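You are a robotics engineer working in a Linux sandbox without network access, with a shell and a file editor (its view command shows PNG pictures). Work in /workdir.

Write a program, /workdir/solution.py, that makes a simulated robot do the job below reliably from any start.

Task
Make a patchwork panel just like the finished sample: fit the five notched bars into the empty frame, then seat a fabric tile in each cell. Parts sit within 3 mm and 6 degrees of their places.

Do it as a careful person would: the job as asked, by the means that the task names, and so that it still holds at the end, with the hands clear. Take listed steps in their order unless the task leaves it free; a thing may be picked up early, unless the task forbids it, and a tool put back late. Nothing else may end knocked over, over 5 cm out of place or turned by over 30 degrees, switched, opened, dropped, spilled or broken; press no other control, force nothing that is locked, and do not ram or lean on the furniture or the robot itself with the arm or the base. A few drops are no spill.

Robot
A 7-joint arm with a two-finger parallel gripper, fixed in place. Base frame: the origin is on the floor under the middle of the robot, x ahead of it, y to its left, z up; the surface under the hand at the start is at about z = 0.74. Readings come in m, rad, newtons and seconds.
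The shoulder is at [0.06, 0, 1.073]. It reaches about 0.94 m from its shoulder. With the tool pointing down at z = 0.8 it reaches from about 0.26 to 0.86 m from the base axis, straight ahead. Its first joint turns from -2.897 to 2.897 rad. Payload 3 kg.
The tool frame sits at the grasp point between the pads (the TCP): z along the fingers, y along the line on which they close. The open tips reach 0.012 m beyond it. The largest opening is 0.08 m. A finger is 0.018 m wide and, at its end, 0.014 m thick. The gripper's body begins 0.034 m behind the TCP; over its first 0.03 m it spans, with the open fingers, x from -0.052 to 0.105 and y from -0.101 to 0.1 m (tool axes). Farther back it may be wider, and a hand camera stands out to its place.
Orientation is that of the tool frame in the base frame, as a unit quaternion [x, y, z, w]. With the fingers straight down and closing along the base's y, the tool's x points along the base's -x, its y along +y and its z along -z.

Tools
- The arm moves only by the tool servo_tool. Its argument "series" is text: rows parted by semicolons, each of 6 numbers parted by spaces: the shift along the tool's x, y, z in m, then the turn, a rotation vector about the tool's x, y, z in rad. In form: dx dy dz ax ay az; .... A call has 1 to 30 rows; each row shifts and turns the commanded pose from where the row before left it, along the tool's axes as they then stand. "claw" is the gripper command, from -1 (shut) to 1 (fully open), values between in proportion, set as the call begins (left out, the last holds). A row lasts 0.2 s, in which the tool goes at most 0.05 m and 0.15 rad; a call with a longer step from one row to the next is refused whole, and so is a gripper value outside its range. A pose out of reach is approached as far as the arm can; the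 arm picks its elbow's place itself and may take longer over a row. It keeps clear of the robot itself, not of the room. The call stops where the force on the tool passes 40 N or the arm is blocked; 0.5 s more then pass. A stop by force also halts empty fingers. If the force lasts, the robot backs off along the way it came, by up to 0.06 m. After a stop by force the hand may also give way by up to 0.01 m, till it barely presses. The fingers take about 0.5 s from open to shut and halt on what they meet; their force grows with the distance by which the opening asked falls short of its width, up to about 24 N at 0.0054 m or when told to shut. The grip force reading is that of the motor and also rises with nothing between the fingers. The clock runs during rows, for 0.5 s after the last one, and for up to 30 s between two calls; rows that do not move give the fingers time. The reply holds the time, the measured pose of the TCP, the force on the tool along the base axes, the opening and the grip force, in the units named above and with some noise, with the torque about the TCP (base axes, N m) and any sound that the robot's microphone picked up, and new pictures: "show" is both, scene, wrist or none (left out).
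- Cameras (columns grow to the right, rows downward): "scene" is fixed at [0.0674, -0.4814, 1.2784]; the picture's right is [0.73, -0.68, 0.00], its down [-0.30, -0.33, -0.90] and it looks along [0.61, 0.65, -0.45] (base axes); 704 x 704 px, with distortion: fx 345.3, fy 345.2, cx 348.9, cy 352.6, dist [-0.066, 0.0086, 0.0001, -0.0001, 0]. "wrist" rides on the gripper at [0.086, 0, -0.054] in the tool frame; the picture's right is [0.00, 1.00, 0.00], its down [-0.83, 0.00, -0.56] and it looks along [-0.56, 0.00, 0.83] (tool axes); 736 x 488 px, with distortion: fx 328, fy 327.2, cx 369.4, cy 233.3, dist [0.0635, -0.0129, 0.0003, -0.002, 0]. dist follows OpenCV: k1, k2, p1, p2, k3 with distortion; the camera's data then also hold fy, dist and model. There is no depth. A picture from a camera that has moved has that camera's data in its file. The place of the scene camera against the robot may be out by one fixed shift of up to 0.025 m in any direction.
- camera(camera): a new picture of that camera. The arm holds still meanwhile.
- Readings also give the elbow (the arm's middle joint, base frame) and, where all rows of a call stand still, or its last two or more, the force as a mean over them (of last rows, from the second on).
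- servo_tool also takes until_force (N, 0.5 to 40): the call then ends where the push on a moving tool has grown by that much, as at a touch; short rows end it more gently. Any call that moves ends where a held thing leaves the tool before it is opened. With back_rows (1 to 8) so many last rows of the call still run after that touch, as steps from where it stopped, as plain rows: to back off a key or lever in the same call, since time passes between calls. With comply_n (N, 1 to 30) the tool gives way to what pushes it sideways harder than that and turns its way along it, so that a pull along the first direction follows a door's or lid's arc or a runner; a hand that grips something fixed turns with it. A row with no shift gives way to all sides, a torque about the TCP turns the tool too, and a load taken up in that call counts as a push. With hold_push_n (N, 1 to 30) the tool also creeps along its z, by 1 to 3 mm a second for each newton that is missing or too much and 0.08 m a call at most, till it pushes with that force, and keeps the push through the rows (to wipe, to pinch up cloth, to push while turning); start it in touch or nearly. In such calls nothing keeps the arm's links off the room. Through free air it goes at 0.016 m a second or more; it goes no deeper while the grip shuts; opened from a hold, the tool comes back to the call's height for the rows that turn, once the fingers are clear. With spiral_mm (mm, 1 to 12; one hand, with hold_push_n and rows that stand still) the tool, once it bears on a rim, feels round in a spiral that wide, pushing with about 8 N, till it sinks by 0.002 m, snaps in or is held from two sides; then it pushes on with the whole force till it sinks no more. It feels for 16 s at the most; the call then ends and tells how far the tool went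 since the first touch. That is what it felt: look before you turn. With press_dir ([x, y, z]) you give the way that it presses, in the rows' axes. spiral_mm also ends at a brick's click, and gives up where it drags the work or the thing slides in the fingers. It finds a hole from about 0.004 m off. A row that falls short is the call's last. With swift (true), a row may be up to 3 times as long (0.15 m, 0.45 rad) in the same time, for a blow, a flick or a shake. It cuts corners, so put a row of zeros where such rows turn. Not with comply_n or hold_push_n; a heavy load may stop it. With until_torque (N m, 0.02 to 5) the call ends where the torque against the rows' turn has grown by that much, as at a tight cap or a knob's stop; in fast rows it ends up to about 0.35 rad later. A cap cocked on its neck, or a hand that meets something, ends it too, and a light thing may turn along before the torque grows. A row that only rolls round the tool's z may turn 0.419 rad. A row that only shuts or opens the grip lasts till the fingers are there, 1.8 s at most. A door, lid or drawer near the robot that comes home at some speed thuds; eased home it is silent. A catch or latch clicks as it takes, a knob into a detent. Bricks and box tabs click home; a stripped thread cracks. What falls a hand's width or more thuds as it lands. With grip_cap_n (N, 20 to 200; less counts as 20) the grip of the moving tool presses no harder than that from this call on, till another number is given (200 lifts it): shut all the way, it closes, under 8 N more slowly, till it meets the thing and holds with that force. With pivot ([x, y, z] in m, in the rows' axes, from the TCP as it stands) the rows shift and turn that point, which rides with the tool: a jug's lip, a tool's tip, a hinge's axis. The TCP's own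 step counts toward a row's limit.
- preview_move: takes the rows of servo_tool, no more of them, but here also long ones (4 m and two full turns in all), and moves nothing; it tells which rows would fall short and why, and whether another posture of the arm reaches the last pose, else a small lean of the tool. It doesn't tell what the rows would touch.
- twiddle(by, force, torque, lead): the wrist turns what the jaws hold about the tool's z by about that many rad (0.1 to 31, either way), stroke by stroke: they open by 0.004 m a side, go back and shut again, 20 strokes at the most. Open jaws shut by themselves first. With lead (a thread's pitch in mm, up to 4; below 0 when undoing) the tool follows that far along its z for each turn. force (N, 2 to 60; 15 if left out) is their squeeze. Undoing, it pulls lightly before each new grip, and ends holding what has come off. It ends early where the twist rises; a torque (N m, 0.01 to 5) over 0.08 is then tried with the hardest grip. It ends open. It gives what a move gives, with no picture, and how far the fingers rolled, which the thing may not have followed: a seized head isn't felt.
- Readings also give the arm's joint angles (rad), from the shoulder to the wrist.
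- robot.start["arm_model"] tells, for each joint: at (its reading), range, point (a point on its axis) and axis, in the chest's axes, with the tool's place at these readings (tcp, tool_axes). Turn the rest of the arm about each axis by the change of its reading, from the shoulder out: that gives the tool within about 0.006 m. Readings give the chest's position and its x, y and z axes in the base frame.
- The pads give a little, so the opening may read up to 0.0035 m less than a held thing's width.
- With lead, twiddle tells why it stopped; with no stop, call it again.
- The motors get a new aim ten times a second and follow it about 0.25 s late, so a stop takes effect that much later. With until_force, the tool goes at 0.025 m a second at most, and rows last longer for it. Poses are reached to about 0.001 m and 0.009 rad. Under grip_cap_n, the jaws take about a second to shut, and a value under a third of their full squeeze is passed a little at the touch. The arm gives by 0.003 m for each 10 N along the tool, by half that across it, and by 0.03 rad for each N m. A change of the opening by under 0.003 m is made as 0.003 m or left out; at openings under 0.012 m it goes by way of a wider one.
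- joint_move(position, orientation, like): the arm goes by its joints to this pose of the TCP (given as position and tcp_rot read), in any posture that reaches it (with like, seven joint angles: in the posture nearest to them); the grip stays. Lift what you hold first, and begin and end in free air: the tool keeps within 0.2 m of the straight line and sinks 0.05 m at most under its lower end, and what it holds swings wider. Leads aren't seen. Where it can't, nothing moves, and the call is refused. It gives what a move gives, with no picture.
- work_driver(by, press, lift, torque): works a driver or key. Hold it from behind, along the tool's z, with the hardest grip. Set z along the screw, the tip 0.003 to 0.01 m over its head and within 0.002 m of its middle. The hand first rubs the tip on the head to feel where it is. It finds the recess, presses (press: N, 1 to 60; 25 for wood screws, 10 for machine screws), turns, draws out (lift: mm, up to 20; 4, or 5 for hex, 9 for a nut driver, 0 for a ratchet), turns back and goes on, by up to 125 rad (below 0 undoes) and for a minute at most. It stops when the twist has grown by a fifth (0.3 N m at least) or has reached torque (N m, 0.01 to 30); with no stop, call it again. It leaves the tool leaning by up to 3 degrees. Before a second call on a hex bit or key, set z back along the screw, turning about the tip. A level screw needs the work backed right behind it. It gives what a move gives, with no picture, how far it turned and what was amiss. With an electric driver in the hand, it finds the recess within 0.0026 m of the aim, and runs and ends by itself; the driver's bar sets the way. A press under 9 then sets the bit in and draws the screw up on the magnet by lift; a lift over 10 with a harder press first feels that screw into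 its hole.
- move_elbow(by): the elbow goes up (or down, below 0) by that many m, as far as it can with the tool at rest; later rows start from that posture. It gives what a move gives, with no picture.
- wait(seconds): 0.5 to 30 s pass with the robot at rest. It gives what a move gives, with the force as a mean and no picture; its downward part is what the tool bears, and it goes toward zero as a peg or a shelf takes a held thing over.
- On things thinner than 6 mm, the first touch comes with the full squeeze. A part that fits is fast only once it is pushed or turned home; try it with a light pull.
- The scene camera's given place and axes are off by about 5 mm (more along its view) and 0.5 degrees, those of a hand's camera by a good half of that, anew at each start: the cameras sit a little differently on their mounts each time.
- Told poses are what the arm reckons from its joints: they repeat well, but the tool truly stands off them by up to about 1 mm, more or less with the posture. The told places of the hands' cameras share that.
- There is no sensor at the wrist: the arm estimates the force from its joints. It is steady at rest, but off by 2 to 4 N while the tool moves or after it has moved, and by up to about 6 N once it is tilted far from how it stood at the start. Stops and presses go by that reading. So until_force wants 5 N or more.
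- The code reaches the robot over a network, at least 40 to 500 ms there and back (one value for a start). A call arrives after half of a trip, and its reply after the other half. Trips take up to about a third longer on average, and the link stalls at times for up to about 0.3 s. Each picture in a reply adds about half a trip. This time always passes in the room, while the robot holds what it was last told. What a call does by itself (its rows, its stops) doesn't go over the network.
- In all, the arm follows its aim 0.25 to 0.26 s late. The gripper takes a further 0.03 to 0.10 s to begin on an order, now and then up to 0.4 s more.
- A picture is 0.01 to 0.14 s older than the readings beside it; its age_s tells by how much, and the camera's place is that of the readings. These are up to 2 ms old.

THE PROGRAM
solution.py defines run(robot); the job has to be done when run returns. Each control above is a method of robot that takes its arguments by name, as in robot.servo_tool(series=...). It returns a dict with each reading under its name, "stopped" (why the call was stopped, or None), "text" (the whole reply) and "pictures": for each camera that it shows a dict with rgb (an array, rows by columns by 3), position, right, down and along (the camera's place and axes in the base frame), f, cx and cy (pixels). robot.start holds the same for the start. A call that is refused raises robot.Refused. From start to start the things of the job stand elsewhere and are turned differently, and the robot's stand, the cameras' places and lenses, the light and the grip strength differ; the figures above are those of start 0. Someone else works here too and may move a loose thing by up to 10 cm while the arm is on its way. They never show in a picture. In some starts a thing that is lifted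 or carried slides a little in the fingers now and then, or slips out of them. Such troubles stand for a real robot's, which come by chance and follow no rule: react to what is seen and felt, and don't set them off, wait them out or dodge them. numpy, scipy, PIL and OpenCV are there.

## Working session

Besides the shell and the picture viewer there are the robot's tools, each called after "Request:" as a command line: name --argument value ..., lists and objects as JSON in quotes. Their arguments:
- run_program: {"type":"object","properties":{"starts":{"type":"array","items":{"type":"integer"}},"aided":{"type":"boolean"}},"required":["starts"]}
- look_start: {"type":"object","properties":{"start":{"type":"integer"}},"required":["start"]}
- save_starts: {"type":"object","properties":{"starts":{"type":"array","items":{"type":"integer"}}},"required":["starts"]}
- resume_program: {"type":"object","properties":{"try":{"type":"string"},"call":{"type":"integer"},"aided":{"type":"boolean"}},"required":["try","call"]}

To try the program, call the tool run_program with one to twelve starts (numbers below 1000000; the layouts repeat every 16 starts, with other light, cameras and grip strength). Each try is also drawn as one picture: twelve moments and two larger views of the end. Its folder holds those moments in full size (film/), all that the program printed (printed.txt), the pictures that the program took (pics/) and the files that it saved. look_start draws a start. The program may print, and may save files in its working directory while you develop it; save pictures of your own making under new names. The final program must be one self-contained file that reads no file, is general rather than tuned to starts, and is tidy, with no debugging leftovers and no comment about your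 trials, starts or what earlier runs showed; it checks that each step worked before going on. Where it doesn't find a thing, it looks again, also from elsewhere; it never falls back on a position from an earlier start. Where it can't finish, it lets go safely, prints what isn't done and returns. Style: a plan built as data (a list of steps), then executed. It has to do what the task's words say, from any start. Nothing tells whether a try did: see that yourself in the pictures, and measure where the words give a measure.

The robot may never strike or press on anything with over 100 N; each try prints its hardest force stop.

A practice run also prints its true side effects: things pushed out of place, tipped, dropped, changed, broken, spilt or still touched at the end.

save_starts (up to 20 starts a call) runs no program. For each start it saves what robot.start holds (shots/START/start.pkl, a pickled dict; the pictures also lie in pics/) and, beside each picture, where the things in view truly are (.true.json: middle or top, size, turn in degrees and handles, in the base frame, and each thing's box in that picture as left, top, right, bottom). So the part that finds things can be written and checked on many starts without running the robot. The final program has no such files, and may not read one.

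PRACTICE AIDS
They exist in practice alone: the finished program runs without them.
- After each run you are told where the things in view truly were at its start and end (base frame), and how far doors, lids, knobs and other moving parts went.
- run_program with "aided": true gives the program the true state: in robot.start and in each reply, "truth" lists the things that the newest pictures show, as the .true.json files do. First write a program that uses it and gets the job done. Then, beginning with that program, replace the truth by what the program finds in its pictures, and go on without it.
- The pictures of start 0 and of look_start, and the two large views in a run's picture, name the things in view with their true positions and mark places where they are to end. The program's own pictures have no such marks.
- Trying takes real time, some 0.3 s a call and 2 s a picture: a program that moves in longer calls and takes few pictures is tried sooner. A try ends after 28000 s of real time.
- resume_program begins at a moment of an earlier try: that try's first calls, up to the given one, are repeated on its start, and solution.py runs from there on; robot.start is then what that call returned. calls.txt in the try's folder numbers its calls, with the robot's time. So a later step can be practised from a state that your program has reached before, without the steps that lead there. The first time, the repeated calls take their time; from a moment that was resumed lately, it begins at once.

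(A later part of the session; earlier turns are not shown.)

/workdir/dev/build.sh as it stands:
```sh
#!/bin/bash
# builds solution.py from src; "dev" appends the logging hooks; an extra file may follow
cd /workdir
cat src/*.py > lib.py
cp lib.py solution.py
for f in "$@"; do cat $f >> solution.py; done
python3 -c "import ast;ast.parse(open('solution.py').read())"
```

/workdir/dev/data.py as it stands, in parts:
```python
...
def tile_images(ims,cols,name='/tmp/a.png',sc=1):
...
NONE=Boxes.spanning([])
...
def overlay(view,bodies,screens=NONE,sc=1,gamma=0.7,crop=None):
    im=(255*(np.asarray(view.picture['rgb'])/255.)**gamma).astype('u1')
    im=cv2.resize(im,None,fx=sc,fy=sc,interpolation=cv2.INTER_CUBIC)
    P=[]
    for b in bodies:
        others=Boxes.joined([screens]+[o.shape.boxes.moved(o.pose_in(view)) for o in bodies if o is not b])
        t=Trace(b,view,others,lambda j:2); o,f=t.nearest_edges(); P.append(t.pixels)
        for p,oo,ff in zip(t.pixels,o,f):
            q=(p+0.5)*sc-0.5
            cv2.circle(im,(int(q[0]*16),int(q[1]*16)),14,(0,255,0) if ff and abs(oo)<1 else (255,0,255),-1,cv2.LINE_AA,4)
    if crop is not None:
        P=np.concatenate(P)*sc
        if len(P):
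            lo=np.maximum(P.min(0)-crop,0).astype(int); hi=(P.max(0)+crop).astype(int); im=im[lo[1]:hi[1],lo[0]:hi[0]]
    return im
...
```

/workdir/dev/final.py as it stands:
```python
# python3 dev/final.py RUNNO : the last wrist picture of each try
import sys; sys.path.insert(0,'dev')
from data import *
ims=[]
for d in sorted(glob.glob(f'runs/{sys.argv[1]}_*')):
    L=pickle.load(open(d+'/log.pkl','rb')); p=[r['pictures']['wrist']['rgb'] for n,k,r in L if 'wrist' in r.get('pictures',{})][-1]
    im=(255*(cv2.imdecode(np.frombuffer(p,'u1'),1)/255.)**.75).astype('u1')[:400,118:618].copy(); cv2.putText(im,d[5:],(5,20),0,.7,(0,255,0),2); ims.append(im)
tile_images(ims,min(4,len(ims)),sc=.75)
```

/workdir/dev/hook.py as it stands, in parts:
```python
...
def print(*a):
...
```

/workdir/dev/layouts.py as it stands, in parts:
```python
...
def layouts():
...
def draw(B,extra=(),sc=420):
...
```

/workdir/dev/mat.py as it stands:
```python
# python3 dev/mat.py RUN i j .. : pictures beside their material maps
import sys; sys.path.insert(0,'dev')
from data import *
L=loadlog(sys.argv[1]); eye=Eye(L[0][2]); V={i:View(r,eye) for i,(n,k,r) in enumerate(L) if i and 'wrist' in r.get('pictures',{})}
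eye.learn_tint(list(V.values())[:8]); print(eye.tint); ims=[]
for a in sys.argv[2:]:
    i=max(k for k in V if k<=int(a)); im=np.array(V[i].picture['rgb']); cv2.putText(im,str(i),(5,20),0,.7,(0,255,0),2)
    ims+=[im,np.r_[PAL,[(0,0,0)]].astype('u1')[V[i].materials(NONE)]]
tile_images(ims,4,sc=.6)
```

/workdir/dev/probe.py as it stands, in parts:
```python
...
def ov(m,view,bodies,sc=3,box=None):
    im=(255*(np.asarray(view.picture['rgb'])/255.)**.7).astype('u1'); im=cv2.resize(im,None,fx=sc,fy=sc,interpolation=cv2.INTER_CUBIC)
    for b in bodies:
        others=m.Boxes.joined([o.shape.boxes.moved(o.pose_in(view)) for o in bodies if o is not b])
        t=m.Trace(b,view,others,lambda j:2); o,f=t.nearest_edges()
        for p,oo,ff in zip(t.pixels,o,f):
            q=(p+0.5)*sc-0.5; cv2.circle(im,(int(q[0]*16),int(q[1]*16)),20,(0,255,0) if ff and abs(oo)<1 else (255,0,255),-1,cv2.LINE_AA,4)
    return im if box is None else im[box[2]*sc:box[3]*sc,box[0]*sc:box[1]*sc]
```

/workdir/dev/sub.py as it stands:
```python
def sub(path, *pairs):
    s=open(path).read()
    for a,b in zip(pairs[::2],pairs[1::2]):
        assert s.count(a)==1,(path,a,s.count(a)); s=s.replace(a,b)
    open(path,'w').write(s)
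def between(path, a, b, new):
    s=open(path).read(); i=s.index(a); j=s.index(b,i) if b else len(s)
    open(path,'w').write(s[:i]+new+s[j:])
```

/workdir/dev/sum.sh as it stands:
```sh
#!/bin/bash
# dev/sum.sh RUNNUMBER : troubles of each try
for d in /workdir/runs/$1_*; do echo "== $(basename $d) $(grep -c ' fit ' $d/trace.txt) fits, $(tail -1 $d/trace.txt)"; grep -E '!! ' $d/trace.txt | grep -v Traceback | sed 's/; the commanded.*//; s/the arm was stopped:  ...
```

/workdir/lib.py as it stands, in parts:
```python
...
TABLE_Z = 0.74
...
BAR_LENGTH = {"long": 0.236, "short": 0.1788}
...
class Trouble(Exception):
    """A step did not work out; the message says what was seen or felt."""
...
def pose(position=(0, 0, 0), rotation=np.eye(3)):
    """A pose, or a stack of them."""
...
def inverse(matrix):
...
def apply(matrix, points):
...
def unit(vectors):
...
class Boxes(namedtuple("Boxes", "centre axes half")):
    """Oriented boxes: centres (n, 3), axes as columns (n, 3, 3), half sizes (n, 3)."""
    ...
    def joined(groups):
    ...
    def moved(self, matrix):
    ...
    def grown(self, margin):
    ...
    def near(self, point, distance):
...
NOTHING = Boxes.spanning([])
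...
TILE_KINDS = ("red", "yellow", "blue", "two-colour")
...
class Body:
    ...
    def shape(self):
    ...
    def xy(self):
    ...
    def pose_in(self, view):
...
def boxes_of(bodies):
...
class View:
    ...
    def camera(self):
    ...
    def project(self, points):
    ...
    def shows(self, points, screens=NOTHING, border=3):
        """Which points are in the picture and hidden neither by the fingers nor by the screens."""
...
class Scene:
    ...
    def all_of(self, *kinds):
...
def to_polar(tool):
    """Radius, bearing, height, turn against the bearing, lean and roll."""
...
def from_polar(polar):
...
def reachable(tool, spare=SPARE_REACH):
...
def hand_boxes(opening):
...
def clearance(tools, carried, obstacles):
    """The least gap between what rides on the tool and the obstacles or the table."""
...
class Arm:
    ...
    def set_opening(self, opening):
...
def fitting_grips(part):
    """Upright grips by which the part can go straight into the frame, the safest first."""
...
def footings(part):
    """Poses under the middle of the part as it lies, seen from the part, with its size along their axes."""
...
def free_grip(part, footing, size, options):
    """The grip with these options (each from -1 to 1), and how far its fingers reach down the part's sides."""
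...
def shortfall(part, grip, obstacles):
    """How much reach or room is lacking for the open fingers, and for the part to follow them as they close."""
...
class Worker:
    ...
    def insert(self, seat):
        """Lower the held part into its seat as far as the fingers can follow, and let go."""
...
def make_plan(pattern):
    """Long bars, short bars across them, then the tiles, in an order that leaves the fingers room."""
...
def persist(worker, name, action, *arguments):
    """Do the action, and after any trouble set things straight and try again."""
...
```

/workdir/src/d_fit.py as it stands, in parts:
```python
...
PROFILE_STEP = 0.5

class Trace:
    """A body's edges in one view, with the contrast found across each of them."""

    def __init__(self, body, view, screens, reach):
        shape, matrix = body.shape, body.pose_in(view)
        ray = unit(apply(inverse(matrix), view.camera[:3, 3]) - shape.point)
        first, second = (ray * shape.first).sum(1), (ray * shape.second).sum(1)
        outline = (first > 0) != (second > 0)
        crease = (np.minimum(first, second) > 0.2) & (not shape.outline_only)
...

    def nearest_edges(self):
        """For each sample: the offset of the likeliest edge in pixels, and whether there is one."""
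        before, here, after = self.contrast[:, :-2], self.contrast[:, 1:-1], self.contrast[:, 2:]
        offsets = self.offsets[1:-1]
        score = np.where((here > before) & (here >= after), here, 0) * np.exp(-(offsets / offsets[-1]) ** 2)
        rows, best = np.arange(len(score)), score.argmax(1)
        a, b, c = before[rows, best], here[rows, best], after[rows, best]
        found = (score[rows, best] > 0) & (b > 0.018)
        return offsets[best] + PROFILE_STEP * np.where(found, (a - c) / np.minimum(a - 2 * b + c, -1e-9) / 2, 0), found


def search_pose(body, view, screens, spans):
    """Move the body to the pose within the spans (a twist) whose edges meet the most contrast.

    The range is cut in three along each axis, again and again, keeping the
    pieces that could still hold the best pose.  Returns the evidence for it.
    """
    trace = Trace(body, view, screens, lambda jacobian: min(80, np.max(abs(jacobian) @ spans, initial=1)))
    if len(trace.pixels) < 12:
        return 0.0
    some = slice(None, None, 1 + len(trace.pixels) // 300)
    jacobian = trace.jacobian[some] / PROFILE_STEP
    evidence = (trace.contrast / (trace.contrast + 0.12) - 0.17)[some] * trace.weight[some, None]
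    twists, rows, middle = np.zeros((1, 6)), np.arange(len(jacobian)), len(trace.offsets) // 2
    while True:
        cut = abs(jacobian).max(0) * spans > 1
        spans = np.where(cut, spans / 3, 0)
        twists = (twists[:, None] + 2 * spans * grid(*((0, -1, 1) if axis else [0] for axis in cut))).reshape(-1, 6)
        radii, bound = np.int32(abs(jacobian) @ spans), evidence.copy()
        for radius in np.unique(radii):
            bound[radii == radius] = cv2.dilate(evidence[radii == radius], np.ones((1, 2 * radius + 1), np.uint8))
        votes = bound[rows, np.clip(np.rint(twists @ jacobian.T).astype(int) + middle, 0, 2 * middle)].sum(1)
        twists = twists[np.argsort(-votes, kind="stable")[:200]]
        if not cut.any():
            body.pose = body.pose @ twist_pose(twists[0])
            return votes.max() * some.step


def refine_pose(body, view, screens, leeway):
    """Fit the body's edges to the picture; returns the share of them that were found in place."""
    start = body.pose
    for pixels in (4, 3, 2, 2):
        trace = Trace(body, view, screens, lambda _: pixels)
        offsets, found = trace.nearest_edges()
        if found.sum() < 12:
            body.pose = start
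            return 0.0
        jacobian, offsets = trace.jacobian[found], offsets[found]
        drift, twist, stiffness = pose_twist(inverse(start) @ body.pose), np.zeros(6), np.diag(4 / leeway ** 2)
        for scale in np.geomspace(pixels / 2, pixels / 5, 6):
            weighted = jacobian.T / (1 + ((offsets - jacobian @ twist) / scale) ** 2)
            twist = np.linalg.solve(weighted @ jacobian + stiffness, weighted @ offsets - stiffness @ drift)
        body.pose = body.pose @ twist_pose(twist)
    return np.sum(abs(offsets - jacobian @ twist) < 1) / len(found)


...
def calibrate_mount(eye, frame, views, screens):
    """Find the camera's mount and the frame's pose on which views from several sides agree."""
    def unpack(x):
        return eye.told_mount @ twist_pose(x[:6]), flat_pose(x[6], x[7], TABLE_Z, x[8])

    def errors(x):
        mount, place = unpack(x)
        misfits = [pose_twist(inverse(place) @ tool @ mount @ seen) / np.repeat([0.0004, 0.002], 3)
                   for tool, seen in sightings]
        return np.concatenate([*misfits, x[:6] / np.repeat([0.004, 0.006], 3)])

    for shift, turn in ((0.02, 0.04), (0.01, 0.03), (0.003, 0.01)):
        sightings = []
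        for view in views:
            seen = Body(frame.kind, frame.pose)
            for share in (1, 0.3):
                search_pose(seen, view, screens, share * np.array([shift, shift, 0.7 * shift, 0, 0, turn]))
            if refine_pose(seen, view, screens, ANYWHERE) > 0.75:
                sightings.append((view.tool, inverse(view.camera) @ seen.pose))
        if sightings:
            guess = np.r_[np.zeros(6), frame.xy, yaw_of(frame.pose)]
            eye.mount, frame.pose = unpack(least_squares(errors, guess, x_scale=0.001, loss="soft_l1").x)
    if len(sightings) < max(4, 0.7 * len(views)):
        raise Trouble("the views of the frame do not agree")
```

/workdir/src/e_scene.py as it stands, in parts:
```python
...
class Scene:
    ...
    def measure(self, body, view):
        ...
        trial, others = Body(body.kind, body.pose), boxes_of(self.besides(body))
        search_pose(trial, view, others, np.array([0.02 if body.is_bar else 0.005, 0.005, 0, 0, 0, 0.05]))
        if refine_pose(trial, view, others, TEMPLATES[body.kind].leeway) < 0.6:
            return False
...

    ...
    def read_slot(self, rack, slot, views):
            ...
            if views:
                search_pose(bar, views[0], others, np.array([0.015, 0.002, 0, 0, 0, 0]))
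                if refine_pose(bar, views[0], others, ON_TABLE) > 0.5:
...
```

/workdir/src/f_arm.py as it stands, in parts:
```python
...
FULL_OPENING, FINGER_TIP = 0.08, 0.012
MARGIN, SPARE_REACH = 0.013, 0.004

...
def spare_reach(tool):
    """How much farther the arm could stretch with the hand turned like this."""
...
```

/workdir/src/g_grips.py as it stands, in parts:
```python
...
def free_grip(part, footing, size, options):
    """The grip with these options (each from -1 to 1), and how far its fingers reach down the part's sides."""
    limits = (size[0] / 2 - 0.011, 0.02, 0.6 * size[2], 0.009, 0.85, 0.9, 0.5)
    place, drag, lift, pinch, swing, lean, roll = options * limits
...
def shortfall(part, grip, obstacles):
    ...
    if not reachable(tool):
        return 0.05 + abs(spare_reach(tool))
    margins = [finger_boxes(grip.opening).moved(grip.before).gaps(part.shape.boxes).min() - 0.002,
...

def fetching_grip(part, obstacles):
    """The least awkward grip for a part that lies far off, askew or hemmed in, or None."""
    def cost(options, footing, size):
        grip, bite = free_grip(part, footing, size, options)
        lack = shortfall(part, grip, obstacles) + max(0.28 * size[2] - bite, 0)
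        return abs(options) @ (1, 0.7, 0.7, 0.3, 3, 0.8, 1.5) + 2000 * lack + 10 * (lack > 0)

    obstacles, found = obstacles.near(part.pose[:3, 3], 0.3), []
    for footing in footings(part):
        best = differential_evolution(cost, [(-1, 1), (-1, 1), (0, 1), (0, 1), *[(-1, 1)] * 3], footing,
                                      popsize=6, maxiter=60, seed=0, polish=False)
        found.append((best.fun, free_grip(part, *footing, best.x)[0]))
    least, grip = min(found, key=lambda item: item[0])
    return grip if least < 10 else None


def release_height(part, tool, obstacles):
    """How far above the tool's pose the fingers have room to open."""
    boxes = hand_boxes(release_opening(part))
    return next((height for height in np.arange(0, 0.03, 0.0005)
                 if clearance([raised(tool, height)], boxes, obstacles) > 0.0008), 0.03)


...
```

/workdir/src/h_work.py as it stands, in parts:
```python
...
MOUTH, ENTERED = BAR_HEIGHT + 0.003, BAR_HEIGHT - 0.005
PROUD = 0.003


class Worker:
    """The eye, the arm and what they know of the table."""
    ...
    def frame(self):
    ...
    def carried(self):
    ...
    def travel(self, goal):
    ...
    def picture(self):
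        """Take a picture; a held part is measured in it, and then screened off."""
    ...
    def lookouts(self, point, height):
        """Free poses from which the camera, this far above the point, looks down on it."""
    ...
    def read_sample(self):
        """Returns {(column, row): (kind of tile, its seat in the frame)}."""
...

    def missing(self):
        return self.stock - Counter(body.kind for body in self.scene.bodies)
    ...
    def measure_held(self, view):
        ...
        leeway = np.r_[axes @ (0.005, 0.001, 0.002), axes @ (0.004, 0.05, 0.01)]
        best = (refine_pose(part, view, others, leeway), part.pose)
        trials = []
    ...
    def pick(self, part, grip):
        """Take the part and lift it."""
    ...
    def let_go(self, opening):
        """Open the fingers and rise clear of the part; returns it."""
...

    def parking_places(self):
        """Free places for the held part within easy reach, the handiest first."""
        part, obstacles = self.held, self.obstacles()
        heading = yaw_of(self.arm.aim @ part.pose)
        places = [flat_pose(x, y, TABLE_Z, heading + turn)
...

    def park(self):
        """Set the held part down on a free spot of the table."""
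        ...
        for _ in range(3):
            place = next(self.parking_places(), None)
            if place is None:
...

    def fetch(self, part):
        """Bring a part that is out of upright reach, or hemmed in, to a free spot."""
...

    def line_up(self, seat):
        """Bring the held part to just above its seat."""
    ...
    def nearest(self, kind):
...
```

```bash
cd /workdir && cat > dev/t8.py <<'E'
import sys,time; sys.path.insert(0,'dev')
from layouts import *
import lib
B=layouts()[6]; b=max((b for b in B if b.kind=='long'),key=lambda b:np.hypot(*(b.xy-(.06,0))))
for name,ob in (('all',boxes_of([c for c in B if c is not b and c.kind!='long'])),('no tiles',boxes_of([c for c in B if c.kind in ('rack','short','frame')])),('none',NONE)):
  ob=ob.near(b.pose[:3,3],.3)
  for f,size in footings(b):
    def cost(o):
        g,bite=free_grip(b,f,size,o); lack=shortfall(b,g,ob)+max(.28*size[2]-bite,0); return abs(o)@(1,.7,.7,.3,3,.8,1.5)+2000*lack+10*(lack>0)
    for pop,it in ((6,60),(12,150)):
        r=differential_evolution(cost,[(-1,1),(-1,1),(0,1),(0,1),*[(-1,1)]*3],popsize=pop,maxiter=it,seed=0,polish=False); g,bite=free_grip(b,f,size,r.x)
        print(name,pop,round(r.fun,1),r.x.round(2),'bite %.1f lack %.1f turn %.0f'%(bite*1e3,shortfall(b,g,ob)*1e3,np.degrees(to_polar(b.pose@g.before)[3])))
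E
python3 dev/t8.py
```

```text
all 6 19.3 [-1.    0.13  0.01  0.85 -0.97 -0.5  -0.27] bite 1.8 lack -0.0 turn 41
all 12 18.7 [-1.    0.14  0.    0.98 -0.97 -0.51 -0.27] bite 2.1 lack -0.0 turn 41
all 6 20.3 [ 0.81 -0.02  0.02  0.98 -0.05  0.07  0.87] bite 0.3 lack 0.2 turn -95
all 12 19.0 [ 0.77 -0.01  0.    1.   -0.    0.1   0.87] bite 0.7 lack 0.0 turn -93
no tiles 6 17.7 [-1.   -0.    0.01  1.    0.    0.   -0.88] bite 1.4 lack -0.0 turn 88
no tiles 12 4.6 [-0.77  1.    0.    0.02 -0.86 -0.5  -0.12] bite 4.0 lack -0.0 turn 44
no tiles 6 17.5 [0.92 0.   0.01 0.98 0.   0.   0.88] bite 1.4 lack -0.0 turn -92
no tiles 12 17.3 [ 0.95  0.    0.    0.98  0.   -0.    0.88] bite 1.5 lack -0.0 turn -92
none 6 17.4 [-0.95  0.    0.01  0.99  0.   -0.   -0.88] bite 1.5 lack -0.0 turn 88
none 12 4.4 [-0.37  0.86  0.    0.    0.88  0.86 -0.05] bite 4.1 lack -0.0 turn 127
none 6 17.6 [ 0.95 -0.    0.    0.96  0.01  0.    0.87] bite 1.4 lack -0.0 turn -92
none 12 17.5 [ 0.76 -0.    0.    0.99  0.   -0.    0.89] bite 1.4 lack -0.0 turn -93
```

```bash
cd /workdir && python3 - <<'E'
import sys; sys.path.insert(0,'dev')
from sub import *
between('src/g_grips.py','def fetching_grip(','def release_height','''def fetching_grip(part, obstacles):
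    """The least awkward grip for a part that lies far off, askew or hemmed in, or None."""
    def cost(options, footing, size):
        grip, bite = free_grip(part, footing, size, options)
        lack = max(0.28 * size[2] - bite, 0) + max(SPARE_REACH - spare_reach(part.pose @ grip.before), 0)
        lack = lack + 0.05 if lack else shortfall(part, grip, obstacles)
        return abs(options) @ (1, 0.7, 0.7, 0.3, 3, 0.8, 1.5) + 2000 * lack + 10 * (lack > 0)

    obstacles = obstacles.near(part.pose[:3, 3], 0.3)
    for seed, (population, rounds) in enumerate([(5, 40), (10, 80), (15, 100)]):
        found = []
        for footing in footings(part):
            best = differential_evolution(cost, [(-1, 1), (-1, 1), (0, 1), (0, 1), *[(-1, 1)] * 3], footing,
                                          popsize=population, maxiter=rounds, seed=seed, polish=False)
            found.append((best.fun, free_grip(part, *footing, best.x)[0]))
        least, grip = min(found, key=lambda item: item[0])
        if least < 10:
            return grip
    return None


''')
sub('src/g_grips.py','return 0.05 + abs(spare_reach(tool))','return 0.05')
sub('src/f_arm.py','0.013, 0.004','0.013, 0.003')
E
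dev/build.sh dev/hook.py; python3 dev/t7.py 6 9 8 5 7| tr '|' '\n'
```

```text
6 long r0.878 NONE 
 blue r0.813 #0 tip[ 1. -0.  3.] o64 s-0 l6 r-0 t188 
 blue r0.822 #0 tip[2. 0. 3.] o64 s-0 l-9 r0 t-16 11.2s
9 long r0.803 #0 tip[-6.  1.  2.] o25 s0 l-2 r0 t68 
 long r0.875 #0 tip[61. -4.  9.] o57 s-33 l-25 r-5 t46 
 blue r0.351 #0 tip[-0.  3.  6.] o64 s0 l-25 r1 t78 7.8s
8 long r0.809 #0 tip[5. 0. 4.] o24 s0 l-1 r-3 t72 
 two-colour r0.831 #0 tip[2. 0. 4.] o64 s-0 l-13 r-0 t26 
 blue r0.872 #0 tip[ 6. -0. 14.] o80 s34 l42 r-6 t196 5.7s
5 long r0.868 #0 tip[ 96. -14.   8.] o55 s-4 l-19 r-5 t73 
 two-colour r0.822 #0 tip[2. 0. 3.] o64 s-0 l8 r-0 t183 3.4s
7 long r0.803 #0 tip[ 0. -0.  3.] o24 s0 l-0 r2 t-100 
 short r0.871 #0 tip[73.  0.  8.] o25 s-1 l-13 r-9 t64 
 blue r0.849 #0 tip[ 3. -0.  5.] o64 s-0 l19 r-0 t176 4.4s
```

```bash
cd /workdir && cat > dev/t8.py <<'E'
import sys,time; sys.path.insert(0,'dev')
from layouts import *
B=layouts()[6]; b=max((b for b in B if b.kind=='long'),key=lambda b:np.hypot(*(b.xy-(.06,0))))
rng=np.random.default_rng(0); out=[]
for f,size in footings(b):
    for k in range(40000):
        o=rng.uniform(-1,1,7); o[2]=0; o[3]=abs(o[3]); o[6]*=.4; g,bite=free_grip(b,f,size,o)
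        if bite>.0039 and reachable(b.pose@g.before):
            out.append((o,g,[shortfall(b,g,boxes_of([c for c in B if c.kind in K]))*1e3 for K in ((),('rack','short'),('red',))],bite))
print(len(out)); out.sort(key=lambda t:sum(t[2]))
for o,g,l,bite in out[:12]: print(o.round(2),np.round(l,1),round(bite*1e3,1),g.opening)
o,g,l,_=out[0]; tile_images([draw(B,[hand_boxes(g.opening).moved(b.pose@g.before),b.shape.boxes.moved(b.pose@g.before@inverse(g.after))],sc=900)[100:650,350:]],1)
E
python3 dev/t8.py
```

```text
60
[-0.5   0.93  0.    0.67  0.89  0.76 -0.03] [0.3 9.7 0.3] 5.5 0.08
[-0.95  0.6   0.    0.2   0.81  0.75 -0.08] [-0.  12.6 -0. ] 4.0 0.07367916532727153
[-0.64  0.71  0.    0.54  0.86  0.71 -0.09] [-0.  14.7 -0. ] 3.9 0.07683225694626644
[-0.8   0.66  0.    0.75  0.85  0.78 -0.05] [-0.  19.5 -0. ] 5.0 0.07234510616225423
[-0.65  0.72  0.    0.29  0.99  0.83 -0.04] [ 0.5 23.8  0.7] 5.0 0.08
[-0.74  0.69  0.    0.39  0.93  0.96  0.02] [ 5.1 24.5  5.1] 4.9 0.07967221103720759
[-0.6   0.23  0.    0.42  0.94  1.   -0.03] [ 7.5 20.4  7.5] 4.5 0.061330902415932274
[-0.54  0.98  0.    0.04 -0.93 -0.6  -0.03] [12.3 12.3 16.1] 6.6 0.08
[-0.38  0.74  0.    0.86  0.94  1.   -0.03] [ 8.8 25.6  8.8] 4.2 0.07771952427001141
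[-0.65  0.75  0.    0.71 -0.78 -0.64 -0.1 ] [15.2 15.2 15.2] 4.0 0.07405308515364348
[-0.8   0.72  0.    0.7  -0.78 -0.65 -0.07] [16.8 16.8 16.8] 4.9 0.0729850254979617
[-0.51  0.63  0.    0.91 -0.8  -0.67 -0.1 ] [17.9 17.9 17.9] 4.1 0.06845593364882196
```

```bash
cd /workdir && sed -i 's/limits = (size\[0\] \/ 2 - 0.011, 0.02, /limits = (size[0] \/ 2 - 0.011, 0.026, /' src/g_grips.py && dev/build.sh dev/hook.py && cat > dev/t8.py <<'E'
import sys,time; sys.path.insert(0,'dev')
from layouts import *
B=layouts()[6]; b=max((b for b in B if b.kind=='long'),key=lambda b:np.hypot(*(b.xy-(.06,0))))
for K in (('rack','short','frame'),('rack','short','frame','red')):
  ob=boxes_of([c for c in B if c.kind in K]).near(b.pose[:3,3],.3)
  for strat,pop,it,rec in (('best1bin',10,80,.7),('best1bin',10,80,.95),('randtobest1bin',10,120,.9),('rand1bin',6,250,.95)):
    o=[];t0=time.time()
    for seed in range(3):
      for f,size in footings(b):
        def cost(o):
            g,bite=free_grip(b,f,size,o); lack=max(.28*size[2]-bite,0)+max(SPARE_REACH-spare_reach(b.pose@g.before),0); lack=lack+.05 if lack else shortfall(b,g,ob)
            return abs(o)@(1,.7,.7,.3,3,.8,1.5)+2000*lack+10*(lack>0)
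        r=differential_evolution(cost,[(-1,1),(-1,1),(0,1),(0,1),*[(-1,1)]*3],strategy=strat,recombination=rec,popsize=pop,maxiter=it,seed=seed,polish=False); o.append(round(r.fun,1))
        if r.fun<10: x=r.x
    print(len(K),strat,rec,np.array(o),'%.0fs'%((time.time()-t0)/3))
  print(x.round(2))
E
python3 dev/t8.py
```

```text
3 best1bin 0.7 [  4.4 113.2   4.5 113.5   4.6 113.3] 2s
3 best1bin 0.95 [  4.4 113.4   4.4 113.5   4.4 113.4] 2s
3 randtobest1bin 0.9 [  4.4 113.5   4.4 113.5   4.4  44.2] 3s
3 rand1bin 0.95 [  4.6 113.6   4.7 113.5   4.4 113.8] 3s
[-0.77  0.79  0.    0.09 -0.84 -0.49 -0.11]
4 best1bin 0.7 [ 18.7 113.2   4.5 113.5  18.3 113.3] 2s
4 best1bin 0.95 [  4.4 113.4  17.8 113.5  17.7 113.4] 2s
4 randtobest1bin 0.9 [ 17.8 113.5   4.4 113.5   4.4  44.2] 3s
4 rand1bin 0.95 [ 17.8 113.6   4.5 113.5  17.9 113.8] 3s
[-0.98  0.95  0.03  0.02 -0.75 -0.5  -0.1 ]
```

```bash
cd /workdir && python3 - <<'E'
import sys; sys.path.insert(0,'dev')
from sub import *
sub('src/g_grips.py','''    for seed, (population, rounds) in enumerate([(5, 40), (10, 80), (15, 100)]):
''','''    for seed, population in enumerate((6, 10, 10, 10, 10, 10)):
''','maxiter=rounds','maxiter=8 * population')
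between('src/h_work.py','    def fetch(self','    def line_up','''    def fetch(self, part, keep_free=NOTHING):
        """Bring a part that cannot be taken upright to a free spot, or first a loose one that is in the way."""
        grip = fetching_grip(part, self.obstacles(part))
        if grip:
            self.pick(part, grip)
            self.park(keep_free)
            return
        loose = [body for body in self.scene.all_of(*BAR_LENGTH, *TILE_KINDS) if body.seat is None and body is not part]
        grip = fetching_grip(part, self.obstacles(part, *loose)) if keep_free is NOTHING else None
        in_the_way = [body for body in loose if grip and shortfall(part, grip, boxes_of([body]))]
        if not in_the_way:
            raise Trouble("the part cannot be reached")
        self.fetch(in_the_way[0], hand_boxes(grip.opening).moved(part.pose @ grip.before).grown(0.03))

''')
sub('src/h_work.py','''    def parking_places(self):
        """Free places for the held part within easy reach, the handiest first."""
        part, obstacles = self.held, self.obstacles()
''','''    def parking_places(self, obstacles):
        """Free places for the held part within easy reach, the handiest first."""
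        part = self.held
''','def park(self):','def park(self, keep_free=NOTHING):','next(self.parking_places(), None)','next(self.parking_places(Boxes.joined([self.obstacles(), keep_free])), None)')
E
dev/build.sh dev/hook.py
```

```text
(no output)
```

Request:
run_program --starts '[22,25,24,26,23]'

```text
start 22: the program ran to its end; ended at 905 s after 553 calls; force stops 0; side effects: none; picture: runs/020_start22/film.png
truly, at the start (base frame, m): empty panel frame middle [0.566, 0.033, 0.752], turned 176.0 degrees; long lattice bar middle [0.859, 0.367, 0.747], turned -74.0 degrees; long lattice bar middle [0.758, 0.367, 0.762], turned -104.0 degrees; short lattice bar middle [0.719, 0.377, 0.762], turned -104.0 degrees; short lattice bar middle [0.68, 0.386, 0.762], turned -104.0 degrees; short lattice bar middle [0.642, 0.396, 0.762], turned -104.0 degrees; red fabric tile middle [0.487, -0.261, 0.752], turned -138.0 degrees; two-colour fabric tile middle [0.661, -0.142, 0.752], turned -81.0 degrees; two-colour fabric tile middle [0.573, -0.326, 0.752], turned -147.0 degrees; red fabric tile middle [0.671, -0.382, 0.752], turned -2.0 degrees; yellow fabric tile middle [0.77, 0.085, 0.752], turned -123.0 degrees; blue fabric tile middle [0.846, -0.208, 0.752], turned -7.0 degrees; blue fabric tile middle [0.68, 0.542, 0.752], turned 25.0 degrees; yellow fabric tile middle [0.7, -0.298, 0.752], turned -95.0 degrees; red fabric tile middle [0.504, -0.15, 0.752], turned -98.0 degrees; two-colour fabric tile middle [0.682, -0.216, 0.752], turned -68.0 degrees
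truly, at the end (base frame, m):

start 25: the program ran to its end; ended at 881 s after 510 calls; force stops 0; side effects: none; picture: runs/020_start25/film.png
truly, at the start (base frame, m): empty panel frame middle [0.681, -0.055, 0.752], turned -7.0 degrees; long lattice bar middle [0.834, 0.212, 0.762], turned -97.0 degrees; long lattice bar middle [0.899, 0.249, 0.747], turned -88.0 degrees; short lattice bar middle [0.755, 0.221, 0.762], turned -97.0 degrees; short lattice bar middle [0.715, 0.226, 0.762], turned -97.0 degrees; short lattice bar middle [0.676, 0.231, 0.762], turned -97.0 degrees; red fabric tile middle [0.809, -0.253, 0.752], turned -141.0 degrees; two-colour fabric tile middle [0.713, -0.232, 0.752], turned 110.0 degrees; two-colour fabric tile middle [0.426, -0.387, 0.752], turned 135.0 degrees; red fabric tile middle [0.436, -0.162, 0.752], turned -69.0 degrees; yellow fabric tile middle [0.595, 0.375, 0.752], turned 140.0 degrees; blue fabric tile middle [0.475, -0.086, 0.752], turned 0.0 degrees; blue fabric tile middle [0.34, 0.209, 0.752], turned -155.0 degrees; yellow fabric tile middle [0.659, -0.368, 0.752], turned -17.0 degrees; red fabric tile middle [0.754, -0.363, 0.752], turned -79.0 degrees; two-colour fabric tile middle [0.622, -0.255, 0.752], turned -119.0 degrees
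truly, at the end (base frame, m):

start 24: the program ran to its end; ended at 889 s after 511 calls; force stops 0; side effects: none; picture: runs/020_start24/film.png
truly, at the start (base frame, m): empty panel frame middle [0.634, -0.057, 0.752], turned -91.0 degrees; long lattice bar middle [0.826, 0.26, 0.747], turned -89.0 degrees; long lattice bar middle [0.719, 0.207, 0.762], turned -88.0 degrees; short lattice bar middle [0.679, 0.205, 0.762], turned -88.0 degrees; short lattice bar middle [0.639, 0.203, 0.762], turned -88.0 degrees; short lattice bar middle [0.599, 0.202, 0.762], turned -88.0 degrees; red fabric tile middle [0.407, -0.39, 0.752], turned -41.0 degrees; two-colour fabric tile middle [0.77, -0.431, 0.752], turned 175.0 degrees; two-colour fabric tile middle [0.412, -0.109, 0.752], turned -96.0 degrees; red fabric tile middle [0.64, -0.323, 0.752], turned 104.0 degrees; yellow fabric tile middle [0.424, 0.171, 0.752], turned 70.0 degrees; blue fabric tile middle [0.898, -0.239, 0.752], turned 146.0 degrees; blue fabric tile middle [0.486, 0.349, 0.752], turned -106.0 degrees; yellow fabric tile middle [0.747, -0.277, 0.752], turned -158.0 degrees; red fabric tile middle [0.562, -0.385, 0.752], turned -23.0 degrees; two-colour fabric tile middle [0.385, -0.203, 0.752], turned -81.0 degrees
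truly, at the end (base frame, m):

start 26: the program ran to its end; ended at 846 s after 498 calls; force stops 0; side effects: none; picture: runs/020_start26/film.png
truly, at the start (base frame, m): empty panel frame middle [0.675, -0.016, 0.752], turned -175.0 degrees; long lattice bar middle [0.867, 0.307, 0.762], turned -100.0 degrees; long lattice bar middle [0.828, 0.314, 0.762], turned -100.0 degrees; short lattice bar middle [0.789, 0.321, 0.762], turned -100.0 degrees; short lattice bar middle [0.749, 0.328, 0.762], turned -100.0 degrees; short lattice bar middle [0.71, 0.335, 0.762], turned -100.0 degrees; red fabric tile middle [0.442, 0.104, 0.752], turned -161.0 degrees; two-colour fabric tile middle [0.348, -0.257, 0.752], turned 86.0 degrees; two-colour fabric tile middle [0.873, -0.251, 0.752], turned -29.0 degrees; red fabric tile middle [0.52, -0.232, 0.752], turned -160.0 degrees; yellow fabric tile middle [0.451, 0.324, 0.752], turned -159.0 degrees; blue fabric tile middle [0.624, -0.425, 0.752], turned -123.0 degrees; blue fabric tile middle [0.618, 0.519, 0.752], turned 30.0 degrees; yellow fabric tile middle [0.695, -0.187, 0.752], turned -5.0 degrees; red fabric tile middle [0.488, -0.392, 0.752], turned 127.0 degrees; two-colour fabric tile middle [0.777, -0.222, 0.752], turned 40.0 degrees
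truly, at the end (base frame, m):

start 23: the program ran to its end; ended at 819 s after 529 calls; force stops 0; side effects: none; picture: runs/020_start23/film.png
truly, at the start (base frame, m): empty panel frame middle [0.634, 0.091, 0.752], turned 90.0 degrees; long lattice bar middle [0.809, 0.472, 0.747], turned 91.0 degrees; long lattice bar middle [0.697, 0.436, 0.762], turned -115.0 degrees; short lattice bar middle [0.661, 0.453, 0.762], turned -115.0 degrees; short lattice bar middle [0.624, 0.469, 0.762], turned -115.0 degrees; short lattice bar middle [0.588, 0.486, 0.762], turned -115.0 degrees; red fabric tile middle [0.434, 0.013, 0.752], turned 178.0 degrees; two-colour fabric tile middle [0.675, -0.108, 0.752], turned 164.0 degrees; two-colour fabric tile middle [0.438, 0.145, 0.752], turned 90.0 degrees; red fabric tile middle [0.789, -0.083, 0.752], turned 17.0 degrees; yellow fabric tile middle [0.316, 0.315, 0.752], turned -99.0 degrees; blue fabric tile middle [0.571, -0.128, 0.752], turned -28.0 degrees; blue fabric tile middle [0.87, 0.256, 0.752], turned 103.0 degrees; yellow fabric tile middle [0.601, -0.242, 0.752], turned 26.0 degrees; red fabric tile middle [0.343, -0.202, 0.752], turned -144.0 degrees; two-colour fabric tile middle [0.46, -0.255, 0.752], turned 41.0 degrees
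truly, at the end (base frame, m):
```

```bash
cd /workdir && dev/sum.sh 020 8; for d in runs/020_*; do echo $d; grep -A3 " fetch" $d/trace.txt | grep -E "pick|measure_held" | cut -c1-130 | head -8; done
```

```text
== 020_start22 21 fits,  553 END clock 905.3 cpu 65
  60 !! long bar 2: there is no room for the fingers
  83 !! long bar 2: there is no room for the fingers
 437 !! blue tile in row 2, column 3: stopped in row 2: the held thing left the tool
 443 !! blue tile in row 2, column 3: there is no room for the fingers
== 020_start23 18 fits,  529 END clock 818.8 cpu 30
 459 !! blue tile in row 2, column 2: the part is not where it was
== 020_start24 17 fits,  511 END clock 888.7 cpu 33
== 020_start25 17 fits,  510 END clock 880.4 cpu 25
== 020_start26 17 fits,  498 END clock 845.9 cpu 32
runs/020_start22
  57   pick long(0.858 0.368 0.740 -74) grip([ 91. -23.  19.] o80 ypr[145. -26.  -3.])
  79   pick long(0.858 0.368 0.740 -74) grip([ 91. -23.  19.] o80 ypr[145. -26.  -3.])
  83   pick long(0.859 0.368 0.740 -74) grip([ 94. -23.  19.] o80 ypr[144. -26.  -3.])
  94    measure_held -> 0.87 w7.0 [-4.7 -0.2 5.3 | 0 39 0]
 427   pick blue(0.846 -0.207 0.740 -7) grip([-0. -0. 14.] o64 ypr[-180.    5.    0.])
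 440   pick blue(0.846 -0.206 0.740 -7) grip([-0. -0. 15.] o64 ypr[180.   5.   0.])
 443   pick blue(0.846 -0.206 0.740 -6) grip([-0. -0. 14.] o64 ypr[180.   5.   0.])
 454    measure_held -> 0.95 w47.3 [0.1 -0.2 1.3 | -1 4 -5]
runs/020_start23
  52   pick long(0.809 0.471 0.740 -88) grip([94. -3. 19.] o29 ypr[180. -24.  -6.])
  61    measure_held -> 1.00 w7.2 [-0.7 -0.1 -0.2 | -0 -10 -3]
 455   pick blue(0.869 0.259 0.740 -57) grip([-0. -1. 17.] o64 ypr[-90.  18.   1.])
 459   pick blue(0.870 0.256 0.740 14) grip([-0. -0. 16.] o64 ypr[-180.   18.    0.])
 468    measure_held -> 0.86 w47.5 [0.2 -0.3 -0.0 | -1 15 -0]
runs/020_start24
  53   pick long(0.827 0.259 0.740 -89) grip([ 2. -0. 16.] o24 ypr[180.  -9.  -1.])
  64    measure_held -> 0.92 w7.5 [-0.2 0.3 0.7 | -0 7 3]
 296   pick two-colour(0.771 -0.431 0.740 -5) grip([-0.  0. 15.] o65 ypr[ -0. -13.  -0.])
 306    measure_held -> 0.88 w47.6 [1.0 -0.3 0.2 | 0 -7 0]
 443   pick blue(0.898 -0.239 0.740 -33) grip([ 6. -6. 24.] o80 ypr[-155.   35.   -7.])
 457    measure_held -> 0.19 w57.2 [-3.2 -1.0 0.7 | 24 62 13]
runs/020_start25
  29   pick long(0.834 0.212 0.755 83) grip([-0.  0. 14.] o24 ypr[ 0. -4.  0.])
  39    measure_held -> 0.95 w7.6 [0.1 0.3 -0.2 | -0 -4 -0]
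  70   pick long(0.899 0.249 0.740 -88) grip([61. -7. 19.] o57 ypr[143. -25.  -4.])
  81    measure_held -> 0.67 w7.3 [-15.8 -0.1 2.7 | 0 14 1]
runs/020_start26
  27   pick long(0.828 0.313 0.755 80) grip([-79.   0.  14.] o24 ypr[0. 1. 0.])
  37    measure_held -> 0.90 w7.2 [0.5 -0.1 0.4 | -0 -9 1]
  71   pick long(0.867 0.306 0.755 80) grip([-36.   2.  20.] o27 ypr[  2. -28.  -4.])
  80    measure_held -> 0.13 w7.2 [-0.1 -0.2 0.6 | -0 -3 -3]
 308   pick two-colour(0.873 -0.251 0.740 151) grip([ 1.  0. 16.] o64 ypr[-180.  -20.    0.])
 321    measure_held -> 0.93 w47.4 [-0.5 0.2 0.2 | -1 19 -1]
```

```bash
cd /workdir && cp -r src bak/src_020
python3 - <<'E'
import sys; sys.path.insert(0,'dev')
from sub import *
between('src/d_fit.py','class Trace:','    def nearest_edges','''def visible_edges(body, view, screens):
    """The body's edge samples that show in the view: their weights, pixels and
    directions there, and how far they move across these as the body moves."""
    shape, matrix = body.shape, body.pose_in(view)
    ray = unit(apply(inverse(matrix), view.camera[:3, 3]) - shape.point)
    first, second = (ray * shape.first).sum(1), (ray * shape.second).sum(1)
    outline = (first > 0) != (second > 0)
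    crease = (np.minimum(first, second) > 0.2) & (not shape.outline_only)
    middle, grazing = unit(shape.first + shape.second), unit(np.cross(shape.tangent, ray))
    grazing *= np.sign((grazing * middle).sum(1))[:, None]
    local = shape.point + shape.rounding * (np.where(outline[:, None], grazing, middle) - shape.first - shape.second)
    blocks = Boxes.joined([screens.grown(-0.0004), shape.boxes.moved(matrix).grown(-0.0004 - shape.rounding / 2)])
    used = (outline | crease) & (abs((ray * shape.tangent).sum(1)) < 0.96)
    front, back = np.where(first[:, None] > 0, (shape.first, shape.second), (shape.second, shape.first))
    on_face = shape.point + 0.0015 * unit(front * (front * back).sum(1, keepdims=True) - back)
    for points in (local, on_face):
        used[used] = view.shows(apply(matrix, points[used]), blocks)
    local = local[used]
    pixels = view.project(apply(matrix, local))
    slopes = np.stack([view.project(apply(matrix, local + 1e-5 * axis)) - pixels for axis in np.eye(3)], 2) / 1e-5
    along = unit(np.einsum("nij,nj->ni", slopes, shape.tangent[used]))
    shift = np.einsum("ni,nij->nj", along[:, ::-1] * (-1, 1), slopes)
    return shape.weight[used], pixels, along, np.c_[shift, np.cross(local, shift)]


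def contrast_across(view, pixels, along, offsets):
    if not len(pixels):
        return np.zeros((0, len(offsets)))
    line = pixels[:, None] + offsets[:, None] * along[:, None, ::-1] * (-1, 1)
    profile = sum(cv2.remap(view.image, np.float32(line + side * along[:, None]), None, cv2.INTER_LINEAR,
                            borderMode=cv2.BORDER_REPLICATE) for side in (-1.5, 0, 1.5)) / 3
    brightness = np.linalg.norm(profile.mean(1), axis=1)[:, None] + 40
    return np.linalg.norm(np.gradient(profile, PROFILE_STEP, axis=1), axis=2) / brightness


class Trace:
    """A body's edges in some views, with the contrast found across each of them."""

    def __init__(self, body, views, screens, reach):
        weights, pixels, along, jacobians = zip(*(visible_edges(body, view, screens) for view in views))
        self.weight, self.jacobian = np.concatenate(weights), np.concatenate(jacobians)
        count = int(np.ceil(reach(self.jacobian) / PROFILE_STEP)) + 2
        self.offsets = PROFILE_STEP * np.arange(-count, count + 1)
        self.contrast = np.concatenate([contrast_across(*edges, self.offsets) for edges in zip(views, pixels, along)])

''')
s=open('src/d_fit.py').read()
s=s.replace('def search_pose(body, view,','def search_pose(body, views,').replace('def refine_pose(body, view,','def refine_pose(body, views,').replace('Trace(body, view,','Trace(body, views,').replace('len(trace.pixels)','len(trace.weight)')
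s=s.replace('search_pose(body, view,','search_pose(body, [view],').replace('refine_pose(body, view,','refine_pose(body, [view],').replace('_pose(seen, view,','_pose(seen, [view],')
open('src/d_fit.py','w').write(s)
for f in ('src/e_scene.py','src/h_work.py'):
    s=open(f).read()
    s=s.replace('search_pose(trial, view,','search_pose(trial, [view],').replace('refine_pose(trial, view,','refine_pose(trial, [view],').replace('_pose(bar, views[0],','_pose(bar, views,').replace('_pose(part, view,','_pose(part, [view],')
    open(f,'w').write(s)
sub('dev/data.py',"t=Trace(b,view,others,lambda j:2); o,f","t=Trace(b,[view],others,lambda j:2); t.pixels=visible_edges(b,view,others)[1]; o,f")
sub('dev/probe.py',"t=m.Trace(b,view,others,lambda j:2); o,f","t=m.Trace(b,[view],others,lambda j:2); t.pixels=m.visible_edges(b,view,others)[1]; o,f")
sub('src/h_work.py','''    def missing(self):''','''    def scan(self, spot):
        """Pictures of the spot from above: one, and four from a little way round it."""
        shifts = [pose(shift) for shift in np.array([(0, 0, 0), (1, 0, 0), (0, 1, 0), (-1, 0, 0), (0, -1, 0)]) * BASELINE]
        for tool in sorted(self.lookouts(np.r_[spot, TABLE_Z], 0.23), key=self.effort):
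            tools = [shift @ tool for shift in shifts]
            if all(map(reachable, tools)) and clearance(tools, self.carried(), self.obstacles()) > 0.02:
                views = []
                for stop in tools:
                    self.travel(stop)
                    views.append(self.picture())
                return views
        return []

    def missing(self):''','''PROUD = 0.003
''','''PROUD = 0.003
BASELINE = 0.035
''')
E
cat > dev/x_drops.py <<'E'
# data gathering: drops parts at chosen places and scans them
import os
def _run(robot):
    w = Worker(robot); persist(w, 'x', w.explore); plan = make_plan(w.read_sample()); rng = np.random.default_rng(int(w.frame.xy[0] * 1e3))
    data = []
    def drop(kind, where, z=0.05):
        part = w.nearest(kind)
        grip = next(g for G in fitting_grips(part) for g in G if not shortfall(part, g, w.obstacles(part)))
        w.pick(part, grip)
        tool = from_polar(np.r_[to_polar(pose(np.r_[where, 0.8]))[:2], TABLE_Z + z + grip.after[2, 3], rng.uniform(-1, 3), 0, 0])
        w.travel(tool); w.let_go(0.08); w.scene.bodies.remove(part); w.arm.set_opening(0)
        n = len(LOG); w.scan(where)
        data.append((kind, where, list(range(n, len(LOG))), [(b.kind, b.pose, b.seat) for b in w.scene.bodies]))
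        _pickle.dump((w.eye.mount, w.eye.tint, data), open('drops.pkl', 'wb'))
    rack = w.scene.all_of('rack')[0]; mode = int(w.frame.xy[0] * 1e3) % 2
    try:
        for step in plan[:7 if mode else 2]: persist(w, step.name, w.fit, step.kind, step.seat)
        F = lambda x, y: apply(w.frame.pose, (x, y, 0))[:2]
        if mode:
            drop('blue', F(0.05, 0.03)); drop('two-colour', F(-0.06, -0.04), 0.06); drop('yellow', F(0.135, -0.05)); drop('red', apply(rack.pose, (0.05, 0, 0))[:2]); drop('two-colour', F(-0.08, 0.105))
        else:
            drop('short', apply(rack.pose, (0.02, 0.03, 0))[:2], 0.06); drop('short', F(0.02, 0.01)); drop('short', np.array([0.52, -0.05]), 0.06); drop('red', w.nearest('blue').xy + 0.02)
    except (Trouble, StopIteration) as t: print('ended', t)
E
dev/build.sh dev/hook.py dev/x_drops.py; python3 - <<'E'
import sys; sys.path.insert(0,'dev')
from layouts import *
print({s:[round(b.xy[0],4) for b in B if b.kind=='frame'] for s,B in layouts().items()})
E
```

```text
{0: [np.float64(0.6711)], 1: [np.float64(0.6337)], 2: [np.float64(0.7099)], 3: [np.float64(0.663)], 4: [np.float64(0.6602)], 5: [np.float64(0.6634)], 6: [np.float64(0.566)], 7: [np.float64(0.6349)], 8: [np.float64(0.6336)], 9: [np.float64(0.6811)], 10: [np.float64(0.6745)], 11: [np.float64(0.6736)], 12: [np.float64(0.4762)], 13: [np.float64(0.6267)], 14: [np.float64(0.724)], 15: [np.float64(0.7394)]}
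```

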